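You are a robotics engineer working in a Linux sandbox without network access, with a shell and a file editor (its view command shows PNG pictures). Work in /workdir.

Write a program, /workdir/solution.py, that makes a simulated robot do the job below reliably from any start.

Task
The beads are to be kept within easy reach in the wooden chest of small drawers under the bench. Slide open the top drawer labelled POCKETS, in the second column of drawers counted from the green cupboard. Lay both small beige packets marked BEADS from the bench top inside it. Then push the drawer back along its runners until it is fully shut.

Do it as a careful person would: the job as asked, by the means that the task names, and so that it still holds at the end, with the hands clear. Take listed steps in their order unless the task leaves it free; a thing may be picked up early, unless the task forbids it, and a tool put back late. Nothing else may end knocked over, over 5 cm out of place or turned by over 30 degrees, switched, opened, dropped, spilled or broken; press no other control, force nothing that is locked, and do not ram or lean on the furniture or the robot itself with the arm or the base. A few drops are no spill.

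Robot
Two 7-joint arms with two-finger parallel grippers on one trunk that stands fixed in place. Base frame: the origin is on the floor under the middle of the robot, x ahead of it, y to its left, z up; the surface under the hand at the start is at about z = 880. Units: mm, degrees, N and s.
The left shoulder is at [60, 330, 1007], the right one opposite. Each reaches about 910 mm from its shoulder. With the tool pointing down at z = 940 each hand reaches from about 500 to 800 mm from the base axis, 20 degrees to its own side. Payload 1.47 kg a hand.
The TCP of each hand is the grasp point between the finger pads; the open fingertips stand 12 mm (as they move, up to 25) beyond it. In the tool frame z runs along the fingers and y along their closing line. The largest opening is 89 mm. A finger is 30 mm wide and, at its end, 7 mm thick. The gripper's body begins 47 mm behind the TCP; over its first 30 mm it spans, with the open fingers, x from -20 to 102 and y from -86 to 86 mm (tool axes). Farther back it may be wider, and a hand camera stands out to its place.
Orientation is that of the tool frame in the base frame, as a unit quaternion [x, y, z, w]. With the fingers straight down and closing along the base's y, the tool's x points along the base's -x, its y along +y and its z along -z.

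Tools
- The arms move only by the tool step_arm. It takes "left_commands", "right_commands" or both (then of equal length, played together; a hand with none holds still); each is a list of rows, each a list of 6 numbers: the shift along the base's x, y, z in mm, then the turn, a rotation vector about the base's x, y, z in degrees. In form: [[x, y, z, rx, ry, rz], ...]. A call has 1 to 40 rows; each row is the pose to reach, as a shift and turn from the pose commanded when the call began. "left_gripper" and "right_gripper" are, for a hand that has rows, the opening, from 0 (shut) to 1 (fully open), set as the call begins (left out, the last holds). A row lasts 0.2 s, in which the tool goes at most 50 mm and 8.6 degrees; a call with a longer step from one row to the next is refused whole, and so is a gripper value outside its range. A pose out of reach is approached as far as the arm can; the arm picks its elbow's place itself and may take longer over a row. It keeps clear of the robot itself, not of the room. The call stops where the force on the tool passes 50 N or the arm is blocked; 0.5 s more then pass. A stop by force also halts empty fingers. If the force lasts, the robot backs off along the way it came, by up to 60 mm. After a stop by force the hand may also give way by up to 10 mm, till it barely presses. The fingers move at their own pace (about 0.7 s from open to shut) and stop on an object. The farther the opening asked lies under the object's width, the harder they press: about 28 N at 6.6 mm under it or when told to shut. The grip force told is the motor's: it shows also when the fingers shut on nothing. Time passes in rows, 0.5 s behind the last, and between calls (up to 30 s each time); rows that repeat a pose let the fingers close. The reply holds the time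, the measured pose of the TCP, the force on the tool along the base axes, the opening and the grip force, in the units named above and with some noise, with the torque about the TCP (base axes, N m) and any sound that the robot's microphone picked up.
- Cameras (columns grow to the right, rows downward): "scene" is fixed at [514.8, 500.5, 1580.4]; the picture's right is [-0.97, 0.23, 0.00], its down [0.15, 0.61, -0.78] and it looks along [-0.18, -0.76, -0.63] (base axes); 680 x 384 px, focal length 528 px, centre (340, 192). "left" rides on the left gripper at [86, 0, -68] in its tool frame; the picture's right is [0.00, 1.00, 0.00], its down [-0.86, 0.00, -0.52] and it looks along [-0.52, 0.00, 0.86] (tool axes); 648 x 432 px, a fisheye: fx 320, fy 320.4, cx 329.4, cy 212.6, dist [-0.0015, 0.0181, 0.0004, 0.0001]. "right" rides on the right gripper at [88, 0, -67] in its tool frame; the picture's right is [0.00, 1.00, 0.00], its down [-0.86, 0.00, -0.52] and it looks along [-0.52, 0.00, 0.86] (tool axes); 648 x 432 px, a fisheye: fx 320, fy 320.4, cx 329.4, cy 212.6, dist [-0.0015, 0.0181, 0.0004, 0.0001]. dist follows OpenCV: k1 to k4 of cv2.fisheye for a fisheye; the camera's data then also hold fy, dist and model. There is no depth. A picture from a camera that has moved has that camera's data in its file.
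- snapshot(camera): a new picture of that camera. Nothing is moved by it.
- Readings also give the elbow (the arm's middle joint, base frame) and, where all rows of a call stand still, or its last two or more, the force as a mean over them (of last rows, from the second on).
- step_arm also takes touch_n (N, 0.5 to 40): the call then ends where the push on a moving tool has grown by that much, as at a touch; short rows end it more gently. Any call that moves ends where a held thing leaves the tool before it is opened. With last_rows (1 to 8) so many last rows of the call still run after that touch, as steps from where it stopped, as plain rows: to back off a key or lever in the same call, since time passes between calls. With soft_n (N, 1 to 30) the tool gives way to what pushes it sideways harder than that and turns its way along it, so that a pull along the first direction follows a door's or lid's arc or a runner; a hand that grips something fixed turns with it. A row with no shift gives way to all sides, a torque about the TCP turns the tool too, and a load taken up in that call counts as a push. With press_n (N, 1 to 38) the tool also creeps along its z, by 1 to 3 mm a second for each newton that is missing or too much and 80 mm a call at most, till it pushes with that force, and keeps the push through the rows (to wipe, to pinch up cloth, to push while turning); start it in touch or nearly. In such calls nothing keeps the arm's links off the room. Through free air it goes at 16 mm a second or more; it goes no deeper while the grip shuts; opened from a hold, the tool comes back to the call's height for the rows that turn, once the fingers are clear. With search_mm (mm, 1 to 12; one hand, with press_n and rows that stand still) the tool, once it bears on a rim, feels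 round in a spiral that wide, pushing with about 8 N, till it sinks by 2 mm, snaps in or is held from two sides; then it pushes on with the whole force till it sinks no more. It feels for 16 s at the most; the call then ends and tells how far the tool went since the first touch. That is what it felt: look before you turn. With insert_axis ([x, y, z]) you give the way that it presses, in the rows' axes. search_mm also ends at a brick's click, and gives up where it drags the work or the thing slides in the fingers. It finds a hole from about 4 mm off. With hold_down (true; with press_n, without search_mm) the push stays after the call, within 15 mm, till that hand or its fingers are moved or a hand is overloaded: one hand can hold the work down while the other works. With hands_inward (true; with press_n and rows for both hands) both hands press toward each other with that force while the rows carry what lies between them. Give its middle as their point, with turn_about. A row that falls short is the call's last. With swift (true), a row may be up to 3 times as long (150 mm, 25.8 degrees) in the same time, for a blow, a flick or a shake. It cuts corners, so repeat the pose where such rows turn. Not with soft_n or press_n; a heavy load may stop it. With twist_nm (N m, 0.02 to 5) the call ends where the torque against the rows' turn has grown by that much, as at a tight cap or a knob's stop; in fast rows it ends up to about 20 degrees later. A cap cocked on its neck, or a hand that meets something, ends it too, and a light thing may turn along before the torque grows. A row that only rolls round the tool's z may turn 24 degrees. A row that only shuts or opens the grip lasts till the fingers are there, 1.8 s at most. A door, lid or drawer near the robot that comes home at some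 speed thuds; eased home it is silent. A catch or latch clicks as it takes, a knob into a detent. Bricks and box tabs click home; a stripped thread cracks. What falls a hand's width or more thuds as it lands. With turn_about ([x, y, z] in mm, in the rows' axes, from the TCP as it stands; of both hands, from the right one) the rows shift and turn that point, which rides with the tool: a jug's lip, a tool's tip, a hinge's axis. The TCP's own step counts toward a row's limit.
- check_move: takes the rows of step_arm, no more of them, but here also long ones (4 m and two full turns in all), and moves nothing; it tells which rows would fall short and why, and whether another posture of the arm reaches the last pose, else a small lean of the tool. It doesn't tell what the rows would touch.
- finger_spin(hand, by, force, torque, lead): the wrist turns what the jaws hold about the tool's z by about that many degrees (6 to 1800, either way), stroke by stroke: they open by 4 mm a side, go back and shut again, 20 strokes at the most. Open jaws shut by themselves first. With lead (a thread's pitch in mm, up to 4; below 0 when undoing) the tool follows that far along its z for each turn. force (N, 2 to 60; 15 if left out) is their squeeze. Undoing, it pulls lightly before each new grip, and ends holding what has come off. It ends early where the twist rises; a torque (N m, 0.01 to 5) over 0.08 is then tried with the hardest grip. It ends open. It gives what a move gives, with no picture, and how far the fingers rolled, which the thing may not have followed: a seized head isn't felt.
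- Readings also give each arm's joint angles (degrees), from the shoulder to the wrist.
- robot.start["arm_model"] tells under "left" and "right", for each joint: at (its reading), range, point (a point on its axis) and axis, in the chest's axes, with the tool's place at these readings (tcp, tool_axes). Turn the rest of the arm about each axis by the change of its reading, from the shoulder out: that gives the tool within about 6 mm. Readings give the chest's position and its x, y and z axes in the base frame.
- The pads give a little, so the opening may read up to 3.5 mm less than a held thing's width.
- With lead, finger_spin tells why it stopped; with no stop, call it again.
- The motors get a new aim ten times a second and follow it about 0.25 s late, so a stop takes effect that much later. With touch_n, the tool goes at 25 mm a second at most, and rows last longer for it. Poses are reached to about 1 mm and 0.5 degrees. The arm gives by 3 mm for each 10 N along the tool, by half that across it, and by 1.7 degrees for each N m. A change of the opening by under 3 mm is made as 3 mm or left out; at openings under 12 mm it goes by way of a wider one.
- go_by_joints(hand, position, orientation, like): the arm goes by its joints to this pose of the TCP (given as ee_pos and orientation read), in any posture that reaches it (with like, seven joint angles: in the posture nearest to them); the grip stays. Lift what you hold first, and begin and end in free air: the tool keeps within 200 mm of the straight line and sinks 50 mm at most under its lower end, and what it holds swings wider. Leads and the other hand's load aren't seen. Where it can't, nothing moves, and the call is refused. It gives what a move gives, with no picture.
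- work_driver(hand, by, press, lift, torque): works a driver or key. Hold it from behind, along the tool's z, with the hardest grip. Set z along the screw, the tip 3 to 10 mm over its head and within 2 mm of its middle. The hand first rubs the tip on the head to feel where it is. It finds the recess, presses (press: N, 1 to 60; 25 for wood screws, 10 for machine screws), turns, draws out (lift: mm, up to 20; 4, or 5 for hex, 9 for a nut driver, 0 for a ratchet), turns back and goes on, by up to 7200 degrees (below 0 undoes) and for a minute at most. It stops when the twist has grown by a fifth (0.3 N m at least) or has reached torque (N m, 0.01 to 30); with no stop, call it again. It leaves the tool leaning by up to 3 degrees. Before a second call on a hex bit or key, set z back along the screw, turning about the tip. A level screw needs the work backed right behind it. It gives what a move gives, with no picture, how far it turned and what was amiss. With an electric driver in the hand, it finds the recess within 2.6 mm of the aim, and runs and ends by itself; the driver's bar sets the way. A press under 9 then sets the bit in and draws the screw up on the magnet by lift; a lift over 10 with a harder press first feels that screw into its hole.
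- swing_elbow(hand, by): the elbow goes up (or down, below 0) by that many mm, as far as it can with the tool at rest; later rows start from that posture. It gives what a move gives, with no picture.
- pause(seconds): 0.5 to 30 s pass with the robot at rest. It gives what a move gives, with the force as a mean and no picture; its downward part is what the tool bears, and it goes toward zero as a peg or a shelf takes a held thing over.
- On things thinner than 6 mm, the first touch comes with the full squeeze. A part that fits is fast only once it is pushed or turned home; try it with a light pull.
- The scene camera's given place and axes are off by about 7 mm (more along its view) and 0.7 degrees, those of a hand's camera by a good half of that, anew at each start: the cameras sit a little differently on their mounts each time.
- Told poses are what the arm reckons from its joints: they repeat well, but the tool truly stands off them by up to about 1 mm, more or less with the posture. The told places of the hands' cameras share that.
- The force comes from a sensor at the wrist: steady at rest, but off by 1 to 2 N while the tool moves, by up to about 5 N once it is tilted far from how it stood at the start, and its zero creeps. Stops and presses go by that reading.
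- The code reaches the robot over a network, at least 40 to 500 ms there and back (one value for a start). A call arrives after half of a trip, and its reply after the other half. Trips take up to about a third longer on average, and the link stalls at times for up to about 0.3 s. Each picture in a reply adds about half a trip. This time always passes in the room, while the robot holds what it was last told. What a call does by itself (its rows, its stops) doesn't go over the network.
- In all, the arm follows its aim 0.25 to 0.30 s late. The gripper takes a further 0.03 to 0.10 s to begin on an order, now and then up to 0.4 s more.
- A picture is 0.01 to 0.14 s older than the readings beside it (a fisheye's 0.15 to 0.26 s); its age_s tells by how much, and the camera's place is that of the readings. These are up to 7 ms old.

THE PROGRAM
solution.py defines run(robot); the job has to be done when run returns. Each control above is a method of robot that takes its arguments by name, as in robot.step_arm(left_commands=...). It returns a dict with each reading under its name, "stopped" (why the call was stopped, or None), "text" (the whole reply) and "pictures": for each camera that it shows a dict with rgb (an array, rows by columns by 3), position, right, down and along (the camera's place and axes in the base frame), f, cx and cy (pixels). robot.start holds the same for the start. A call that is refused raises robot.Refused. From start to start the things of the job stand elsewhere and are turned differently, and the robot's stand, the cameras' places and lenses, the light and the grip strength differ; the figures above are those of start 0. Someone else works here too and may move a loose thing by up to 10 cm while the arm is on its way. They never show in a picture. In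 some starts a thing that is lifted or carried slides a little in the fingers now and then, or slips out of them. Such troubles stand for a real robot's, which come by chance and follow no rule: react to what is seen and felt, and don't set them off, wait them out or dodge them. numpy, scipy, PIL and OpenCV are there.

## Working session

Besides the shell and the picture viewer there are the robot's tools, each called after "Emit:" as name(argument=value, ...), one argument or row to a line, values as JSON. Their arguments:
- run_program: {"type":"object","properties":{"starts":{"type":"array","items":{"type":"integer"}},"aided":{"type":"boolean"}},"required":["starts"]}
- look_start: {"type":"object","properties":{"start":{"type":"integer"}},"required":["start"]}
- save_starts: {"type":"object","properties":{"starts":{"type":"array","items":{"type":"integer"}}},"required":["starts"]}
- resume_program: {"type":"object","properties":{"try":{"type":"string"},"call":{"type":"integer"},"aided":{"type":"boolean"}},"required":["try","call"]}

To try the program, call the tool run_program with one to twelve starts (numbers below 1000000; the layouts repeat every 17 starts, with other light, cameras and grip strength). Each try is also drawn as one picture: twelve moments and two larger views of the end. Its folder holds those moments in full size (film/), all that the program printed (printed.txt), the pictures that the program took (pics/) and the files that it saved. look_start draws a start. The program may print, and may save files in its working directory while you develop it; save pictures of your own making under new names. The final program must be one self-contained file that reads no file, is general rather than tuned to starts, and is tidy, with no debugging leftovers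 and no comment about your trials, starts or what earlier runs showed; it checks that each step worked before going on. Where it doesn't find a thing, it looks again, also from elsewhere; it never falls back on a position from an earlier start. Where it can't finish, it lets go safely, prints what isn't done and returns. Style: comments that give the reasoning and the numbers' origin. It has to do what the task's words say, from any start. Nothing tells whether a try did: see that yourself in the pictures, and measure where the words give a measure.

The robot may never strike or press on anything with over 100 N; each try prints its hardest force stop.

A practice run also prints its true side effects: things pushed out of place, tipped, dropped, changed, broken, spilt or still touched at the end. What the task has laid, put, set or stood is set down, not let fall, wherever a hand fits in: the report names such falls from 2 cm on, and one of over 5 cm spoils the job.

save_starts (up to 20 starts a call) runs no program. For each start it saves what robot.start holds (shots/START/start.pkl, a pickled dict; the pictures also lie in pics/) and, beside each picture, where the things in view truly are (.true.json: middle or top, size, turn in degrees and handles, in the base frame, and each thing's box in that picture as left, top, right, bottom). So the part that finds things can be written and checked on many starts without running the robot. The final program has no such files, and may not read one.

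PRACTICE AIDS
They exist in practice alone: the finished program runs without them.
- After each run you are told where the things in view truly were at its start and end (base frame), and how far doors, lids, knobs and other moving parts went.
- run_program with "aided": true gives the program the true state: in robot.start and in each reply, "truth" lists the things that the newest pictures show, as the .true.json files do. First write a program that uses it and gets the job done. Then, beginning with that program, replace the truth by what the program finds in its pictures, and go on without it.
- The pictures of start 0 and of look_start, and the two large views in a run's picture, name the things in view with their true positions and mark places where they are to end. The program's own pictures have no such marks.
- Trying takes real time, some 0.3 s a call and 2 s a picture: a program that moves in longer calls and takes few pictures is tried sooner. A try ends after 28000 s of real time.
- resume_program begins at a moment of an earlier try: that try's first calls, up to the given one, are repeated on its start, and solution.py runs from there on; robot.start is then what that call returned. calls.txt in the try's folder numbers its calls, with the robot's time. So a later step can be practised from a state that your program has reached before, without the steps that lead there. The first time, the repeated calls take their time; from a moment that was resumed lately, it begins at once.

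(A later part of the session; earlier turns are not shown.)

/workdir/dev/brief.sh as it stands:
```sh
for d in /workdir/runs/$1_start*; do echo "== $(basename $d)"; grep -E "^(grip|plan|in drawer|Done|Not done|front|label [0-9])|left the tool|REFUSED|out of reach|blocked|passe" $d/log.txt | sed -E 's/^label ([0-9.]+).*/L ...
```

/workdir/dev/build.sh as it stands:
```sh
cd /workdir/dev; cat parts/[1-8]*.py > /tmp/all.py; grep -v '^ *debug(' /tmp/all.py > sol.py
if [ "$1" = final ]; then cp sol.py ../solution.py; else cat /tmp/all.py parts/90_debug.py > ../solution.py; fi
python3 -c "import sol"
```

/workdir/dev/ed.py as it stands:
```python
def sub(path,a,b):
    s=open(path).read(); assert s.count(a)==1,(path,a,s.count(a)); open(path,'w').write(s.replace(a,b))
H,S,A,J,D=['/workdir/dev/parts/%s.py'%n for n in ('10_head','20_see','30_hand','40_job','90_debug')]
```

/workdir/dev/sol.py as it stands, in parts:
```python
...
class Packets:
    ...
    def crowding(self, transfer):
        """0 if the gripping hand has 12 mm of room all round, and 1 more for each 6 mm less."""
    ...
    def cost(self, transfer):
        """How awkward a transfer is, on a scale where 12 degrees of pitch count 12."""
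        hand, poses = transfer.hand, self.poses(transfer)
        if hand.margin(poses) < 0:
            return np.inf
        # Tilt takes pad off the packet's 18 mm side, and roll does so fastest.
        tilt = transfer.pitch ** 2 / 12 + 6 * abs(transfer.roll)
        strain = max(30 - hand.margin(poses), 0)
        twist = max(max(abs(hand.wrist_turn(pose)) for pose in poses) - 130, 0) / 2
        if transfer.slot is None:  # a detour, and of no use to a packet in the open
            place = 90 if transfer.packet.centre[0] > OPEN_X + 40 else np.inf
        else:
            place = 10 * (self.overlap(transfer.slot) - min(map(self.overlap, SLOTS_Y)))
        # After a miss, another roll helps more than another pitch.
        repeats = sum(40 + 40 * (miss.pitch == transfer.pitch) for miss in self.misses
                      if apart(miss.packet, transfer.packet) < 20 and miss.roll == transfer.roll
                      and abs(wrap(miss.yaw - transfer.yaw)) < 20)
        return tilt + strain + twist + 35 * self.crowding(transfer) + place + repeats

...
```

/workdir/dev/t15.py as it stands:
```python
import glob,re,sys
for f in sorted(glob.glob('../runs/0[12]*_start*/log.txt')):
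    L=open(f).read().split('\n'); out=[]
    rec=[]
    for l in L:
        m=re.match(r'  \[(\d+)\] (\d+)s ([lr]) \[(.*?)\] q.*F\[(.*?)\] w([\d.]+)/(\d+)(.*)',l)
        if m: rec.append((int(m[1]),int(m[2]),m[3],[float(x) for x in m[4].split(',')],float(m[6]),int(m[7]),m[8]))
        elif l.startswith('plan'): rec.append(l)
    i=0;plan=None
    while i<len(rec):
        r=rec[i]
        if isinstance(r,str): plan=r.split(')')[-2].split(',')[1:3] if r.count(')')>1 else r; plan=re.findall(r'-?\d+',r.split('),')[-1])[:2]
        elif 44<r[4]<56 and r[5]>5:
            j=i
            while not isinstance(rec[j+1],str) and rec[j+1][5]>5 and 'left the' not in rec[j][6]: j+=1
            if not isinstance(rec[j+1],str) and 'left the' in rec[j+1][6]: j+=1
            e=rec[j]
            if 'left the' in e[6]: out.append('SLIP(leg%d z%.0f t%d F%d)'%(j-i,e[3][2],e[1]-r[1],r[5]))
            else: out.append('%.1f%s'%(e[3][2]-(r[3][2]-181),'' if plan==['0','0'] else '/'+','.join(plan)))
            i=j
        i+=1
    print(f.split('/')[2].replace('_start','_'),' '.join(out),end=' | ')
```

Emit:
run_program(
  starts=[122,131,133,134,135,139],
)

```text
start 122: the program ran to its end; ended at 279 s after 147 calls; force stops 0; side effects: none; picture: runs/030_start122/film.png
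truly, at the start (base frame, mm): pockets drawer middle [755.0, 169.0, 732.0], slid to 0.0 (shut 0.0, open 328.0); sealed beads packet middle [593.0, 74.0, 889.0], turned 88.0 degrees; sealed beads packet middle [733.0, -112.0, 889.0], turned 166.0 degrees; heat press power key middle [750.0, 20.0, 967.0], slid to -0.0 (shut 0.0, open 3.0); stiff felt sleeve middle [640.0, -280.0, 882.0], turned -90.0 degrees; transfer film middle [640.0, 540.0, 880.0], turned -90.0 degrees
truly, at the end (base frame, mm): pockets drawer middle [755.0, 169.0, 732.0], slid to -0.0 (shut 0.0, open 328.0); sealed beads packet middle [706.0, 120.0, 708.0], turned 90.0 degrees; sealed beads packet middle [708.0, 221.0, 708.0], turned -90.0 degrees; transfer film middle [640.0, 640.0, 880.0], turned -90.0 degrees; transfer film middle [640.0, 540.0, 880.0], turned -90.0 degrees
truly, parts that move: pockets drawer slides from 0 (shut) to 328 (open) mm: 0 at the start, 0 to 268.3 on the way, -0 at the end; heat press power key slides from 0 (shut) to 3 (open) mm: -0 at the start, -0 to -0 on the way, -0 at the end; heat press heat dial turns from 0 (shut) to 120 (open) degrees: 60 at the start, 60 to 60 on the way, 60 at the end; collars drawer slides from 0 (shut) to 328 (open) mm: 0 at the start, 0 to 0 on the way, 0 at the end; wax drawer slides from 0 (shut) to 328 (open) mm: 0 at the start, 0 to 0 on the way, 0 at the end; hooks drawer slides from 0 (shut) to 328 (open) mm: 0 at the start, 0 to 0 on the way, 0 at the end; chalk drawer slides from 0 (shut) to 328 (open) mm: 0 at the start, 0 to 0 on the way, 0 at the end; polish drawer slides from 0 (shut) to 328 (open) mm: 0 at the start, 0 to 0 on the way, 0 at the end

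start 131: the program ran to its end; ended at 225 s after 97 calls; force stops 0; side effects: none; picture: runs/030_start131/film.png
truly, at the start (base frame, mm): pockets drawer middle [618.0, -450.0, 732.0], slid to 0.0 (shut 0.0, open 328.0); sealed beads packet middle [513.0, -298.0, 889.0], turned 49.0 degrees; sealed beads packet middle [352.0, -501.0, 889.0], turned 36.0 degrees; heat press power key middle [509.0, -552.0, 967.0], slid to -0.0 (shut 0.0, open 3.0); heat press heat dial middle [580.0, -622.0, 975.0], turned to 60.0 degrees (shut 0.0, open 120.0); stiff felt sleeve middle [219.0, -686.0, 882.0], turned -135.0 degrees; heat press platen middle [756.0, -502.0, 1139.0], turned to 0.0 degrees (shut 42.0, open 0.0); wax drawer middle [434.0, -634.0, 732.0], slid to 0.0 (shut 0.0, open 328.0); transfer film middle [799.0, -106.0, 880.0], turned -135.0 degrees
truly, at the end (base frame, mm): pockets drawer middle [618.0, -450.0, 732.0], slid to 0.0 (shut 0.0, open 328.0); stiff felt sleeve middle [219.0, -686.0, 882.0], turned -135.0 degrees; heat press power key middle [509.0, -552.0, 967.0], slid to -0.0 (shut 0.0, open 3.0); stiff felt sleeve middle [64.0, -841.0, 882.0], turned -135.0 degrees; heat press heat dial middle [580.0, -622.0, 975.0], turned to 60.0 degrees (shut 0.0, open 120.0); wax drawer middle [434.0, -634.0, 732.0], slid to 0.0 (shut 0.0, open 328.0)
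truly, parts that move: pockets drawer slides from 0 (shut) to 328 (open) mm: 0 at the start, 0 to 268.3 on the way, 0 at the end; heat press power key slides from 0 (shut) to 3 (open) mm: -0 at the start, -0 to -0 on the way, -0 at the end; heat press heat dial turns from 0 (shut) to 120 (open) degrees: 60 at the start, 60 to 60 on the way, 60 at the end; heat press platen turns from 42 (shut) to 0 (open) degrees: 0 at the start, 0 to 0 on the way, 0 at the end; wax drawer slides from 0 (shut) to 328 (open) mm: 0 at the start, 0 to 0 on the way, 0 at the end; collars drawer slides from 0 (shut) to 328 (open) mm: 0 at the start, 0 to 0 on the way, 0 at the end; hooks drawer slides from 0 (shut) to 328 (open) mm: 0 at the start, 0 to 0 on the way, 0 at the end; chalk drawer slides from 0 (shut) to 328 (open) mm: 0 at the start, 0 to 0 on the way, 0 at the end

start 133: the program ran to its end; ended at 209 s after 98 calls; force stops 0; side effects: none; picture: runs/030_start133/film.png
truly, at the start (base frame, mm): pockets drawer middle [755.0, 169.0, 732.0], slid to 0.0 (shut 0.0, open 328.0); sealed beads packet middle [746.0, -173.0, 889.0], turned 86.0 degrees; sealed beads packet middle [624.0, -59.0, 889.0], turned -153.0 degrees; stiff felt sleeve middle [640.0, -280.0, 882.0], turned -90.0 degrees; heat press power key middle [750.0, 20.0, 967.0], slid to -0.0 (shut 0.0, open 3.0)
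truly, at the end (base frame, mm): pockets drawer middle [755.0, 169.0, 732.0], slid to 0.0 (shut 0.0, open 328.0); sealed beads packet middle [708.0, 120.0, 708.0], turned -90.0 degrees; sealed beads packet middle [708.0, 221.0, 708.0], turned -90.0 degrees; snap fastener middle [620.0, 770.0, 883.0], turned -180.0 degrees; transfer film middle [640.0, 640.0, 880.0], turned -90.0 degrees; transfer film middle [640.0, 540.0, 880.0], turned -90.0 degrees
truly, parts that move: pockets drawer slides from 0 (shut) to 328 (open) mm: 0 at the start, 0 to 269.7 on the way, 0 at the end; heat press power key slides from 0 (shut) to 3 (open) mm: -0 at the start, -0 to -0 on the way, -0 at the end; heat press heat dial turns from 0 (shut) to 120 (open) degrees: 60 at the start, 60 to 60 on the way, 60 at the end; collars drawer slides from 0 (shut) to 328 (open) mm: 0 at the start, 0 to 0 on the way, 0 at the end; wax drawer slides from 0 (shut) to 328 (open) mm: 0 at the start, 0 to 0 on the way, 0 at the end; hooks drawer slides from 0 (shut) to 328 (open) mm: 0 at the start, 0 to 0 on the way, 0 at the end; chalk drawer slides from 0 (shut) to 328 (open) mm: 0 at the start, 0 to 0 on the way, 0 at the end; polish drawer slides from 0 (shut) to 328 (open) mm: 0 at the start, 0 to 0 on the way, 0 at the end

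start 134: the program ran to its end; ended at 244 s after 109 calls; force stops 0; side effects: none; picture: runs/030_start134/film.png
truly, at the start (base frame, mm): pockets drawer middle [705.0, 119.0, 732.0], slid to 0.0 (shut 0.0, open 328.0); sealed beads packet middle [572.0, -16.0, 889.0], turned -150.0 degrees; sealed beads packet middle [682.0, -184.0, 889.0], turned -108.0 degrees; stiff felt sleeve middle [590.0, -330.0, 882.0], turned -90.0 degrees; heat press power key middle [700.0, -30.0, 967.0], slid to -0.0 (shut 0.0, open 3.0)
truly, at the end (base frame, mm): pockets drawer middle [705.0, 119.0, 732.0], slid to 0.0 (shut 0.0, open 328.0); sealed beads packet middle [657.0, 172.0, 708.0], turned -90.0 degrees; sealed beads packet middle [658.0, 70.0, 708.0], turned 90.0 degrees; transfer film middle [590.0, 590.0, 880.0], turned -90.0 degrees; stiff felt sleeve middle [590.0, -550.0, 882.0], turned -90.0 degrees; transfer film middle [590.0, 490.0, 880.0], turned -90.0 degrees; leather cuff tab middle [600.0, 850.0, 881.0], turned -90.0 degrees
truly, parts that move: pockets drawer slides from 0 (shut) to 328 (open) mm: 0 at the start, 0 to 267.7 on the way, 0 at the end; heat press power key slides from 0 (shut) to 3 (open) mm: -0 at the start, -0 to -0 on the way, -0 at the end; heat press heat dial turns from 0 (shut) to 120 (open) degrees: 60 at the start, 60 to 60 on the way, 60 at the end; collars drawer slides from 0 (shut) to 328 (open) mm: 0 at the start, 0 to 0 on the way, 0 at the end; wax drawer slides from 0 (shut) to 328 (open) mm: 0 at the start, 0 to 0 on the way, 0 at the end; hooks drawer slides from 0 (shut) to 328 (open) mm: 0 at the start, 0 to 0 on the way, 0 at the end; chalk drawer slides from 0 (shut) to 328 (open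) mm: 0 at the start, 0 to 0 on the way, 0 at the end; polish drawer slides from 0 (shut) to 328 (open) mm: 0 at the start, 0 to 0 on the way, 0 at the end

start 135: the program ran to its end; ended at 234 s after 100 calls; force stops 0; side effects: none; picture: runs/030_start135/film.png
truly, at the start (base frame, mm): pockets drawer middle [755.0, 169.0, 732.0], slid to 0.0 (shut 0.0, open 328.0); sealed beads packet middle [604.0, 163.0, 889.0], turned -101.0 degrees; sealed beads packet middle [594.0, -111.0, 889.0], turned 69.0 degrees; heat press power key middle [750.0, 20.0, 967.0], slid to -0.0 (shut 0.0, open 3.0); stiff felt sleeve middle [640.0, -280.0, 882.0], turned -90.0 degrees
truly, at the end (base frame, mm): pockets drawer middle [755.0, 169.0, 732.0], slid to -0.0 (shut 0.0, open 328.0); sealed beads packet middle [709.0, 223.0, 708.0], turned -90.0 degrees; sealed beads packet middle [708.0, 122.0, 708.0], turned 90.0 degrees; snap fastener middle [620.0, 770.0, 883.0], turned 180.0 degrees; transfer film middle [640.0, 640.0, 880.0], turned -90.0 degrees; transfer film middle [640.0, 540.0, 880.0], turned -90.0 degrees
truly, parts that move: pockets drawer slides from 0 (shut) to 328 (open) mm: 0 at the start, 0 to 269.9 on the way, -0 at the end; heat press power key slides from 0 (shut) to 3 (open) mm: -0 at the start, -0 to -0 on the way, -0 at the end; heat press heat dial turns from 0 (shut) to 120 (open) degrees: 60 at the start, 60 to 60 on the way, 60 at the end; collars drawer slides from 0 (shut) to 328 (open) mm: 0 at the start, 0 to 0 on the way, 0 at the end; wax drawer slides from 0 (shut) to 328 (open) mm: 0 at the start, 0 to 0 on the way, 0 at the end; hooks drawer slides from 0 (shut) to 328 (open) mm: 0 at the start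, 0 to 0 on the way, 0 at the end; chalk drawer slides from 0 (shut) to 328 (open) mm: 0 at the start, 0 to 0 on the way, 0 at the end; polish drawer slides from 0 (shut) to 328 (open) mm: 0 at the start, 0 to 0 on the way, 0 at the end

start 139: the program ran to its end; ended at 230 s after 114 calls; force stops 0; side effects: none; picture: runs/030_start139/film.png
truly, at the start (base frame, mm): pockets drawer middle [755.0, 169.0, 732.0], slid to 0.0 (shut 0.0, open 328.0); sealed beads packet middle [593.0, 74.0, 889.0], turned 88.0 degrees; sealed beads packet middle [733.0, -112.0, 889.0], turned 166.0 degrees; stiff felt sleeve middle [640.0, -280.0, 882.0], turned -90.0 degrees; heat press power key middle [750.0, 20.0, 967.0], slid to -0.0 (shut 0.0, open 3.0); transfer film middle [640.0, 540.0, 880.0], turned -90.0 degrees
truly, at the end (base frame, mm): pockets drawer middle [755.0, 169.0, 732.0], slid to 0.0 (shut 0.0, open 328.0); sealed beads packet middle [710.0, 118.0, 708.0], turned 90.0 degrees; sealed beads packet middle [709.0, 220.0, 708.0], turned -91.0 degrees; transfer film middle [640.0, 640.0, 880.0], turned -90.0 degrees; transfer film middle [640.0, 540.0, 880.0], turned -90.0 degrees
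truly, parts that move: pockets drawer slides from 0 (shut) to 328 (open) mm: 0 at the start, 0 to 271.5 on the way, 0 at the end; heat press power key slides from 0 (shut) to 3 (open) mm: -0 at the start, -0 to -0 on the way, -0 at the end; heat press heat dial turns from 0 (shut) to 120 (open) degrees: 60 at the start, 60 to 60 on the way, 60 at the end; collars drawer slides from 0 (shut) to 328 (open) mm: 0 at the start, 0 to 0 on the way, 0 at the end; wax drawer slides from 0 (shut) to 328 (open) mm: 0 at the start, 0 to 0 on the way, 0 at the end; hooks drawer slides from 0 (shut) to 328 (open) mm: 0 at the start, 0 to 0 on the way, 0 at the end; chalk drawer slides from 0 (shut) to 328 (open) mm: 0 at the start, 0 to 0 on the way, 0 at the end; polish drawer slides from 0 (shut) to 328 (open) mm: 0 at the start, 0 to 0 on the way, 0 at the end
```

```bash
cd /workdir/dev && sh build.sh final; python3 t15.py | tr '|' '\n' | grep "030_" | tr '\n' '|'; echo; sh brief.sh 030 520 | grep -v '^$' | paste - - | sed 's/== 030_start//'; grep -c slipped ../runs/030*/log.txt | grep -v ":0"; grep -H "w6[0-9]\..*TOUCH" ../runs/030*/log.txt | cut -c1-150
```

```text
122	grip right (1, 0) -51;L0.89;F2.04;plan 0 0 [ 33. -97.] left ((88.0), 0, 0, -50.0);D1;plan 95 1 [ 171. -282.] right ((-14.00), 8, 12, 50.0);plan 82 2 [ 175. -280.] right ((-13.99), 0, 12, 50.0);plan 60 0 [ 175. -281.] right ((-13.99), 8, 12, 50.0);  [83] 155s r [636.8, -112.9, 943.1] F[-0.3, 0.8, -0.3] w39.7/0 stopped in row 5 (right hand): the held thing left the tool;D1;plan 47 1 [ 151. -278.] right ((-14.00), 0, 12, 50.0);plan 47 1 [ 152. -277.] right ((-13.99), 0, 12, 50.0);D2;L0.82;F0.16;DONE;
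131	grip left (-1, 0) -44;L0.91;F-0.50;plan 12 0 [  43. -224.] right ((81.0), 0, 12, 50.0);D1;plan 12 0 [15. 33.] right ((92.0), 0, -12, -50.0);D2;L0.87;F-0.28;DONE;
133	grip right (1, 0) -51;L0.86;F-4.57;plan 12 0 [  61. -232.] right ((27.00), 0, 12, 50.0);D1;plan 56 0 [ 187. -348.] right ((-93.99), 8, 0, -50.0);D2;L0.84;F-0.00;DONE;
134	grip right (1, 0) -51;L0.87;F-3.46;plan 0 0 [  59. -138.] left ((-150.0), 0, 0, 50.0);plan 0 0 [ 82. -81.] left ((-151.0), 0, 0, 50.0);D1;plan 0 0 [ 169. -306.] right ((-109.00), 0, 0, -50.0);D2;L0.87;F0.07;DONE;
135	grip right (1, 0) -51;L0.88;F-3.02;plan 0 0 [  34. -284.] right ((69.0), 0, 0, -50.0);D1;plan 0 0 [ 39. -10.] left ((-101.00), 0, 0, 50.0);D2;L0.81;F-0.11;DONE;
139	grip right (1, 0) -51;L0.9;F-1.76;plan 82 2 [ 173. -281.] right ((-14.00), 0, 12, 50.0);plan 60 0 [ 173. -281.] right ((-14.00), 8, 12, 50.0);D1;plan 0 0 [ 33. -96.] left ((88.0), 0, 0, -50.0);D2;L0.84;F-0.05;DONE;
../runs/030_start122/log.txt:1
../runs/030_start122/log.txt:  [70] 137s r [728.0, -110.8, 922.7] q[0, 47, 34, 65, -34, 66, 49] F[-1.0, -2.0, 1.3] w66.4/0 stopped in row 8 (right han
```

```bash
cd /workdir/dev && python3 - <<'EOF'
from ed import *
sub(J,'35 * self.crowding(transfer) + place','35 * self.crowding(transfer) ** 1.5 + place')
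EOF
sh build.sh final; awk 'length>120' sol.py; cp sol.py final_031.py; md5sum ../solution.py; grep -c debug ../solution.py
```

```text
001cbd287c00849bf6abe2271ff24ea5  ../solution.py
0
```

Emit:
run_program(
  starts=[204,205,206,207,208,209,210,211,212],
)

```text
start 204: the program ran to its end; ended at 206 s after 99 calls; force stops 0; side effects: none; picture: runs/031_start204/film.png
truly, at the start (base frame, mm): pockets drawer middle [724.0, -415.0, 732.0], slid to 0.0 (shut 0.0, open 328.0); sealed beads packet middle [571.0, -325.0, 889.0], turned -169.0 degrees; sealed beads packet middle [513.0, -420.0, 889.0], turned -121.0 degrees; heat press power key middle [615.0, -516.0, 967.0], slid to -0.0 (shut 0.0, open 3.0); stiff felt sleeve middle [325.0, -651.0, 882.0], turned -135.0 degrees; heat press heat dial middle [686.0, -587.0, 975.0], turned to 60.0 degrees (shut 0.0, open 120.0)
truly, at the end (base frame, mm): pockets drawer middle [724.0, -415.0, 732.0], slid to 0.0 (shut 0.0, open 328.0); sealed beads packet middle [657.0, -417.0, 708.0], turned -135.0 degrees; sealed beads packet middle [727.0, -347.0, 708.0], turned 45.0 degrees; stiff felt sleeve middle [325.0, -651.0, 882.0], turned -135.0 degrees; stiff felt sleeve middle [170.0, -806.0, 882.0], turned -135.0 degrees; heat press power key middle [615.0, -516.0, 967.0], slid to -0.0 (shut 0.0, open 3.0); wax drawer middle [540.0, -599.0, 732.0], slid to 0.0 (shut 0.0, open 328.0); heat press heat dial middle [686.0, -587.0, 975.0], turned to 60.0 degrees (shut 0.0, open 120.0)
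truly, parts that move: pockets drawer slides from 0 (shut) to 328 (open) mm: 0 at the start, 0 to 271.1 on the way, 0 at the end; heat press power key slides from 0 (shut) to 3 (open) mm: -0 at the start, -0 to -0 on the way, -0 at the end; heat press heat dial turns from 0 (shut) to 120 (open) degrees: 60 at the start, 60 to 60 on the way, 60 at the end; wax drawer slides from 0 (shut) to 328 (open) mm: 0 at the start, 0 to 0 on the way, 0 at the end; collars drawer slides from 0 (shut) to 328 (open) mm: 0 at the start, 0 to 0 on the way, 0 at the end; hooks drawer slides from 0 (shut) to 328 (open) mm: 0 at the start, 0 to 0 on the way, 0 at the end; polish drawer slides from 0 (shut) to 328 (open) mm: 0 at the start, 0 to 0 on the way, 0 at the end; chalk drawer slides from 0 (shut) to 328 (open) mm: 0 at the start, 0 to 0 on the way, 0 at the end
Done: both packets lie in the POCKETS drawer, and it was felt to be shut.

start 205: the program ran to its end; ended at 251 s after 101 calls; force stops 0; side effects: none; picture: runs/031_start205/film.png
truly, at the start (base frame, mm): pockets drawer middle [755.0, 219.0, 732.0], slid to 0.0 (shut 0.0, open 328.0); sealed beads packet middle [661.0, 236.0, 889.0], turned -131.0 degrees; sealed beads packet middle [596.0, -79.0, 889.0], turned 73.0 degrees; heat press power key middle [750.0, 70.0, 967.0], slid to -0.0 (shut 0.0, open 3.0); stiff felt sleeve middle [640.0, -230.0, 882.0], turned -90.0 degrees
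truly, at the end (base frame, mm): pockets drawer middle [755.0, 219.0, 732.0], slid to 0.0 (shut 0.0, open 328.0); sealed beads packet middle [707.0, 269.0, 708.0], turned -89.0 degrees; sealed beads packet middle [708.0, 169.0, 708.0], turned 90.0 degrees; transfer film middle [640.0, 690.0, 880.0], turned -90.0 degrees; transfer film middle [640.0, 590.0, 880.0], turned -90.0 degrees; dusty loafer middle [640.0, -780.0, 922.0], turned 180.0 degrees
truly, parts that move: pockets drawer slides from 0 (shut) to 328 (open) mm: 0 at the start, 0 to 266.2 on the way, 0 at the end; heat press power key slides from 0 (shut) to 3 (open) mm: -0 at the start, -0 to -0 on the way, -0 at the end; heat press heat dial turns from 0 (shut) to 120 (open) degrees: 60 at the start, 60 to 60 on the way, 60 at the end; wax drawer slides from 0 (shut) to 328 (open) mm: 0 at the start, 0 to 0 on the way, 0 at the end; collars drawer slides from 0 (shut) to 328 (open) mm: 0 at the start, 0 to 0 on the way, 0 at the end; hooks drawer slides from 0 (shut) to 328 (open) mm: 0 at the start, 0 to 0 on the way, 0 at the end; polish drawer slides from 0 (shut) to 328 (open) mm: 0 at the start, 0 to 0 on the way, 0 at the end; chalk drawer slides from 0 (shut) to 328 (open) mm: 0 at the start, 0 to 0 on the way, 0 at the end
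Done: both packets lie in the POCKETS drawer, and it was felt to be shut.

start 206: the program ran to its end; ended at 253 s after 110 calls; force stops 0; side effects: none; picture: runs/031_start206/film.png
truly, at the start (base frame, mm): pockets drawer middle [755.0, 169.0, 732.0], slid to 0.0 (shut 0.0, open 328.0); sealed beads packet middle [584.0, 237.0, 889.0], turned 31.0 degrees; sealed beads packet middle [648.0, 83.0, 889.0], turned -14.0 degrees; heat press power key middle [750.0, 20.0, 967.0], slid to -0.0 (shut 0.0, open 3.0); stiff felt sleeve middle [640.0, -280.0, 882.0], turned -90.0 degrees
truly, at the end (base frame, mm): pockets drawer middle [755.0, 169.0, 732.0], slid to 0.0 (shut 0.0, open 328.0); sealed beads packet middle [707.0, 121.0, 708.0], turned 90.0 degrees; sealed beads packet middle [707.0, 222.0, 708.0], turned 90.0 degrees; transfer film middle [640.0, 640.0, 880.0], turned -90.0 degrees; transfer film middle [640.0, 540.0, 880.0], turned -90.0 degrees
truly, parts that move: pockets drawer slides from 0 (shut) to 328 (open) mm: 0 at the start, 0 to 266.9 on the way, 0 at the end; heat press power key slides from 0 (shut) to 3 (open) mm: -0 at the start, -0 to -0 on the way, -0 at the end; heat press heat dial turns from 0 (shut) to 120 (open) degrees: 60 at the start, 60 to 60 on the way, 60 at the end; collars drawer slides from 0 (shut) to 328 (open) mm: 0 at the start, 0 to 0 on the way, 0 at the end; wax drawer slides from 0 (shut) to 328 (open) mm: 0 at the start, 0 to 0 on the way, 0 at the end; hooks drawer slides from 0 (shut) to 328 (open) mm: 0 at the start, 0 to 0 on the way, 0 at the end; chalk drawer slides from 0 (shut) to 328 (open) mm: 0 at the start, 0 to 0 on the way, 0 at the end; polish drawer slides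 from 0 (shut) to 328 (open) mm: 0 at the start, 0 to 0 on the way, 0 at the end
Done: both packets lie in the POCKETS drawer, and it was felt to be shut.

start 207: the program ran to its end; ended at 250 s after 113 calls; force stops 0; side effects: none; picture: runs/031_start207/film.png
truly, at the start (base frame, mm): pockets drawer middle [755.0, 169.0, 732.0], slid to 0.0 (shut 0.0, open 328.0); sealed beads packet middle [593.0, 74.0, 889.0], turned 88.0 degrees; sealed beads packet middle [733.0, -112.0, 889.0], turned 166.0 degrees; heat press power key middle [750.0, 20.0, 967.0], slid to -0.0 (shut 0.0, open 3.0); stiff felt sleeve middle [640.0, -280.0, 882.0], turned -90.0 degrees; transfer film middle [640.0, 540.0, 880.0], turned -90.0 degrees
truly, at the end (base frame, mm): pockets drawer middle [755.0, 169.0, 732.0], slid to 0.0 (shut 0.0, open 328.0); sealed beads packet middle [708.0, 120.0, 708.0], turned 90.0 degrees; sealed beads packet middle [709.0, 223.0, 708.0], turned 89.0 degrees; transfer film middle [640.0, 640.0, 880.0], turned -90.0 degrees; transfer film middle [640.0, 540.0, 880.0], turned -90.0 degrees
truly, parts that move: pockets drawer slides from 0 (shut) to 328 (open) mm: 0 at the start, 0 to 270.4 on the way, 0 at the end; heat press power key slides from 0 (shut) to 3 (open) mm: -0 at the start, -0 to -0 on the way, -0 at the end; heat press heat dial turns from 0 (shut) to 120 (open) degrees: 60 at the start, 60 to 60 on the way, 60 at the end; collars drawer slides from 0 (shut) to 328 (open) mm: 0 at the start, 0 to 0 on the way, 0 at the end; hooks drawer slides from 0 (shut) to 328 (open) mm: 0 at the start, 0 to 0 on the way, 0 at the end; wax drawer slides from 0 (shut) to 328 (open) mm: 0 at the start, 0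 to 0 on the way, 0 at the end; chalk drawer slides from 0 (shut) to 328 (open) mm: 0 at the start, 0 to 0 on the way, 0 at the end; polish drawer slides from 0 (shut) to 328 (open) mm: 0 at the start, 0 to 0 on the way, 0 at the end
Done: both packets lie in the POCKETS drawer, and it was felt to be shut.

start 208: the program ran to its end; ended at 230 s after 126 calls; force stops 0; side effects: none; picture: runs/031_start208/film.png
truly, at the start (base frame, mm): pockets drawer middle [705.0, 169.0, 732.0], slid to 0.0 (shut 0.0, open 328.0); sealed beads packet middle [576.0, 115.0, 889.0], turned -77.0 degrees; sealed beads packet middle [596.0, -67.0, 889.0], turned 26.0 degrees; stiff felt sleeve middle [590.0, -280.0, 882.0], turned -90.0 degrees; heat press power key middle [700.0, 20.0, 967.0], slid to -0.0 (shut 0.0, open 3.0); heat press heat dial middle [800.0, 20.0, 975.0], turned to 60.0 degrees (shut 0.0, open 120.0)
truly, at the end (base frame, mm): pockets drawer middle [705.0, 169.0, 732.0], slid to 0.0 (shut 0.0, open 328.0); sealed beads packet middle [656.0, 220.0, 708.0], turned 90.0 degrees; sealed beads packet middle [656.0, 119.0, 708.0], turned 90.0 degrees; transfer film middle [590.0, 640.0, 880.0], turned -90.0 degrees; transfer film middle [590.0, 540.0, 880.0], turned -90.0 degrees; dusty loafer middle [590.0, -830.0, 922.0], turned 180.0 degrees; stiff felt sleeve middle [590.0, -500.0, 882.0], turned -90.0 degrees
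truly, parts that move: pockets drawer slides from 0 (shut) to 328 (open) mm: 0 at the start, 0 to 267.4 on the way, 0 at the end; heat press power key slides from 0 (shut) to 3 (open) mm: -0 at the start, -0 to -0 on the way, -0 at the end; heat press heat dial turns from 0 (shut) to 120 (open) degrees: 60 at the start, 60 to 60 on the way, 60 at the end; collars drawer slides from 0 (shut) to 328 (open) mm: 0 at the start, 0 to 0 on the way, 0 at the end; wax drawer slides from 0 (shut) to 328 (open) mm: 0 at the start, 0 to 0 on the way, 0 at the end; hooks drawer slides from 0 (shut) to 328 (open) mm: 0 at the start, 0 to 0 on the way, 0 at the end; chalk drawer slides from 0 (shut) to 328 (open) mm: 0 at the start, 0 to 0 on the way, 0 at the end; polish drawer slides from 0 (shut) to 328 (open) mm: 0 at the start, 0 to 0 on the way, 0 at the end
A packet slipped out of the fingers; it is looked for anew.
Done: both packets lie in the POCKETS drawer, and it was felt to be shut.

start 209: the program ran to its end; ended at 226 s after 108 calls; force stops 0; side effects: none; picture: runs/031_start209/film.png
truly, at the start (base frame, mm): pockets drawer middle [755.0, 169.0, 732.0], slid to 0.0 (shut 0.0, open 328.0); sealed beads packet middle [644.0, 228.0, 889.0], turned 10.0 degrees; sealed beads packet middle [657.0, -106.0, 889.0], turned -164.0 degrees
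truly, at the end (base frame, mm): pockets drawer middle [755.0, 169.0, 732.0], slid to 0.0 (shut 0.0, open 328.0); sealed beads packet middle [708.0, 218.0, 708.0], turned 90.0 degrees; sealed beads packet middle [708.0, 118.0, 708.0], turned -90.0 degrees; transfer film middle [640.0, 640.0, 880.0], turned -90.0 degrees; transfer film middle [640.0, 540.0, 880.0], turned -90.0 degrees
truly, parts that move: pockets drawer slides from 0 (shut) to 328 (open) mm: 0 at the start, 0 to 268.4 on the way, 0 at the end; heat press power key slides from 0 (shut) to 3 (open) mm: -0 at the start, -0 to -0 on the way, -0 at the end; heat press heat dial turns from 0 (shut) to 120 (open) degrees: 60 at the start, 60 to 60 on the way, 60 at the end; collars drawer slides from 0 (shut) to 328 (open) mm: 0 at the start, 0 to 0 on the way, 0 at the end; wax drawer slides from 0 (shut) to 328 (open) mm: 0 at the start, 0 to 0 on the way, 0 at the end; hooks drawer slides from 0 (shut) to 328 (open) mm: 0 at the start, 0 to 0 on the way, 0 at the end; polish drawer slides from 0 (shut) to 328 (open) mm: 0 at the start, 0 to 0 on the way, 0 at the end; chalk drawer slides from 0 (shut) to 328 (open) mm: 0 at the start, 0 to 0 on the way, 0 at the end
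Done: both packets lie in the POCKETS drawer, and it was felt to be shut.

start 210: the program ran to its end; ended at 237 s after 100 calls; force stops 0; side effects: none; picture: runs/031_start210/film.png
truly, at the start (base frame, mm): pockets drawer middle [805.0, 169.0, 732.0], slid to 0.0 (shut 0.0, open 328.0); sealed beads packet middle [624.0, 28.0, 889.0], turned -165.0 degrees; sealed beads packet middle [615.0, -137.0, 889.0], turned 88.0 degrees; stiff felt sleeve middle [690.0, -280.0, 882.0], turned -90.0 degrees
truly, at the end (base frame, mm): pockets drawer middle [805.0, 169.0, 732.0], slid to 0.0 (shut 0.0, open 328.0); sealed beads packet middle [757.0, 219.0, 708.0], turned 90.0 degrees; sealed beads packet middle [758.0, 120.0, 708.0], turned 90.0 degrees
truly, parts that move: pockets drawer slides from 0 (shut) to 328 (open) mm: 0 at the start, 0 to 267.8 on the way, 0 at the end; heat press power key slides from 0 (shut) to 3 (open) mm: -0 at the start, -0 to -0 on the way, -0 at the end; heat press heat dial turns from 0 (shut) to 120 (open) degrees: 60 at the start, 60 to 60 on the way, 60 at the end; collars drawer slides from 0 (shut) to 328 (open) mm: 0 at the start, 0 to 0 on the way, 0 at the end; hooks drawer slides from 0 (shut) to 328 (open) mm: 0 at the start, 0 to 0 on the way, 0 at the end; wax drawer slides from 0 (shut) to 328 (open) mm: 0 at the start, 0 to 0 on the way, 0 at the end; chalk drawer slides from 0 (shut) to 328 (open) mm: 0 at the start, 0 to 0 on the way, 0 at the end; polish drawer slides from 0 (shut) to 328 (open) mm: 0 at the start, 0 to 0 on the way, 0 at the end
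Done: both packets lie in the POCKETS drawer, and it was felt to be shut.

start 211: the program ran to its end; ended at 204 s after 96 calls; force stops 0; side effects: none; picture: runs/031_start211/film.png
truly, at the start (base frame, mm): pockets drawer middle [705.0, 169.0, 732.0], slid to 0.0 (shut 0.0, open 328.0); sealed beads packet middle [539.0, 147.0, 889.0], turned -53.0 degrees; sealed beads packet middle [533.0, 12.0, 889.0], turned 84.0 degrees; heat press power key middle [700.0, 20.0, 967.0], slid to -0.0 (shut 0.0, open 3.0); transfer film middle [590.0, 540.0, 880.0], turned -90.0 degrees
truly, at the end (base frame, mm): pockets drawer middle [705.0, 169.0, 732.0], slid to 0.0 (shut 0.0, open 328.0); sealed beads packet middle [655.0, 216.0, 708.0], turned -90.0 degrees; sealed beads packet middle [655.0, 119.0, 708.0], turned 90.0 degrees; snap fastener middle [570.0, 770.0, 883.0], turned 180.0 degrees; transfer film middle [590.0, 640.0, 880.0], turned -90.0 degrees; transfer film middle [590.0, 540.0, 880.0], turned -90.0 degrees; dusty loafer middle [590.0, -830.0, 922.0], turned 180.0 degrees; stiff felt sleeve middle [590.0, -500.0, 882.0], turned -90.0 degrees; snap fastener middle [610.0, 770.0, 883.0], turned 180.0 degrees
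truly, parts that move: pockets drawer slides from 0 (shut) to 328 (open) mm: 0 at the start, 0 to 267.4 on the way, 0 at the end; heat press power key slides from 0 (shut) to 3 (open) mm: -0 at the start, -0 to -0 on the way, -0 at the end; heat press heat dial turns from 0 (shut) to 120 (open) degrees: 60 at the start, 60 to 60 on the way, 60 at the end; collars drawer slides from 0 (shut) to 328 (open) mm: 0 at the start, 0 to 0 on the way, 0 at the end; wax drawer slides from 0 (shut) to 328 (open) mm: 0 at the start, 0 to 0 on the way, 0 at the end; hooks drawer slides from 0 (shut) to 328 (open) mm: 0 at the start, 0 to 0 on the way, 0 at the end; polish drawer slides from 0 (shut) to 328 (open) mm: 0 at the start, 0 to 0 on the way, 0 at the end; chalk drawer slides from 0 (shut) to 328 (open) mm: 0 at the start, 0 to 0 on the way, 0 at the end
Done: both packets lie in the POCKETS drawer, and it was felt to be shut.

start 212: the program ran to its end; ended at 204 s after 98 calls; force stops 0; side effects: none; picture: runs/031_start212/film.png
truly, at the start (base frame, mm): pockets drawer middle [755.0, 169.0, 732.0], slid to 0.0 (shut 0.0, open 328.0); sealed beads packet middle [579.0, -111.0, 889.0], turned -88.0 degrees; sealed beads packet middle [676.0, -119.0, 889.0], turned -164.0 degrees; heat press power key middle [750.0, 20.0, 967.0], slid to -0.0 (shut 0.0, open 3.0); stiff felt sleeve middle [640.0, -280.0, 882.0], turned -90.0 degrees
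truly, at the end (base frame, mm): pockets drawer middle [755.0, 169.0, 732.0], slid to 0.0 (shut 0.0, open 328.0); sealed beads packet middle [707.0, 122.0, 708.0], turned 90.0 degrees; sealed beads packet middle [707.0, 221.0, 708.0], turned -91.0 degrees; snap fastener middle [620.0, 770.0, 883.0], turned -180.0 degrees; transfer film middle [640.0, 640.0, 880.0], turned -90.0 degrees; transfer film middle [640.0, 540.0, 880.0], turned -90.0 degrees
truly, parts that move: pockets drawer slides from 0 (shut) to 328 (open) mm: 0 at the start, 0 to 267.2 on the way, 0 at the end; heat press power key slides from 0 (shut) to 3 (open) mm: -0 at the start, -0 to -0 on the way, -0 at the end; heat press heat dial turns from 0 (shut) to 120 (open) degrees: 60 at the start, 60 to 60 on the way, 60 at the end; collars drawer slides from 0 (shut) to 328 (open) mm: 0 at the start, 0 to 0 on the way, 0 at the end; wax drawer slides from 0 (shut) to 328 (open) mm: 0 at the start, 0 to 0 on the way, 0 at the end; hooks drawer slides from 0 (shut) to 328 (open) mm: 0 at the start, 0 to 0 on the way, 0 at the end; chalk drawer slides from 0 (shut) to 328 (open) mm: 0 at the start, 0 to 0 on the way, 0 at the end; polish drawer slides from 0 (shut) to 328 (open) mm: 0 at the start, 0 to 0 on the way, 0 at the end
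Done: both packets lie in the POCKETS drawer, and it was felt to be shut.
```

```bash
cd /workdir; md5sum solution.py dev/final_031.py; ls; wc -l solution.py; ls tries 2>/dev/null | tail -20
```

```text
001cbd287c00849bf6abe2271ff24ea5  solution.py
001cbd287c00849bf6abe2271ff24ea5  dev/final_031.py
dev
m.png
m_left0.png
m_left1.png
m_right0.png
m_right1.png
m_scene0.png
m_scene1.png
pics
runs
shots
solution.py
start0
summ.py
1120 solution.py
```

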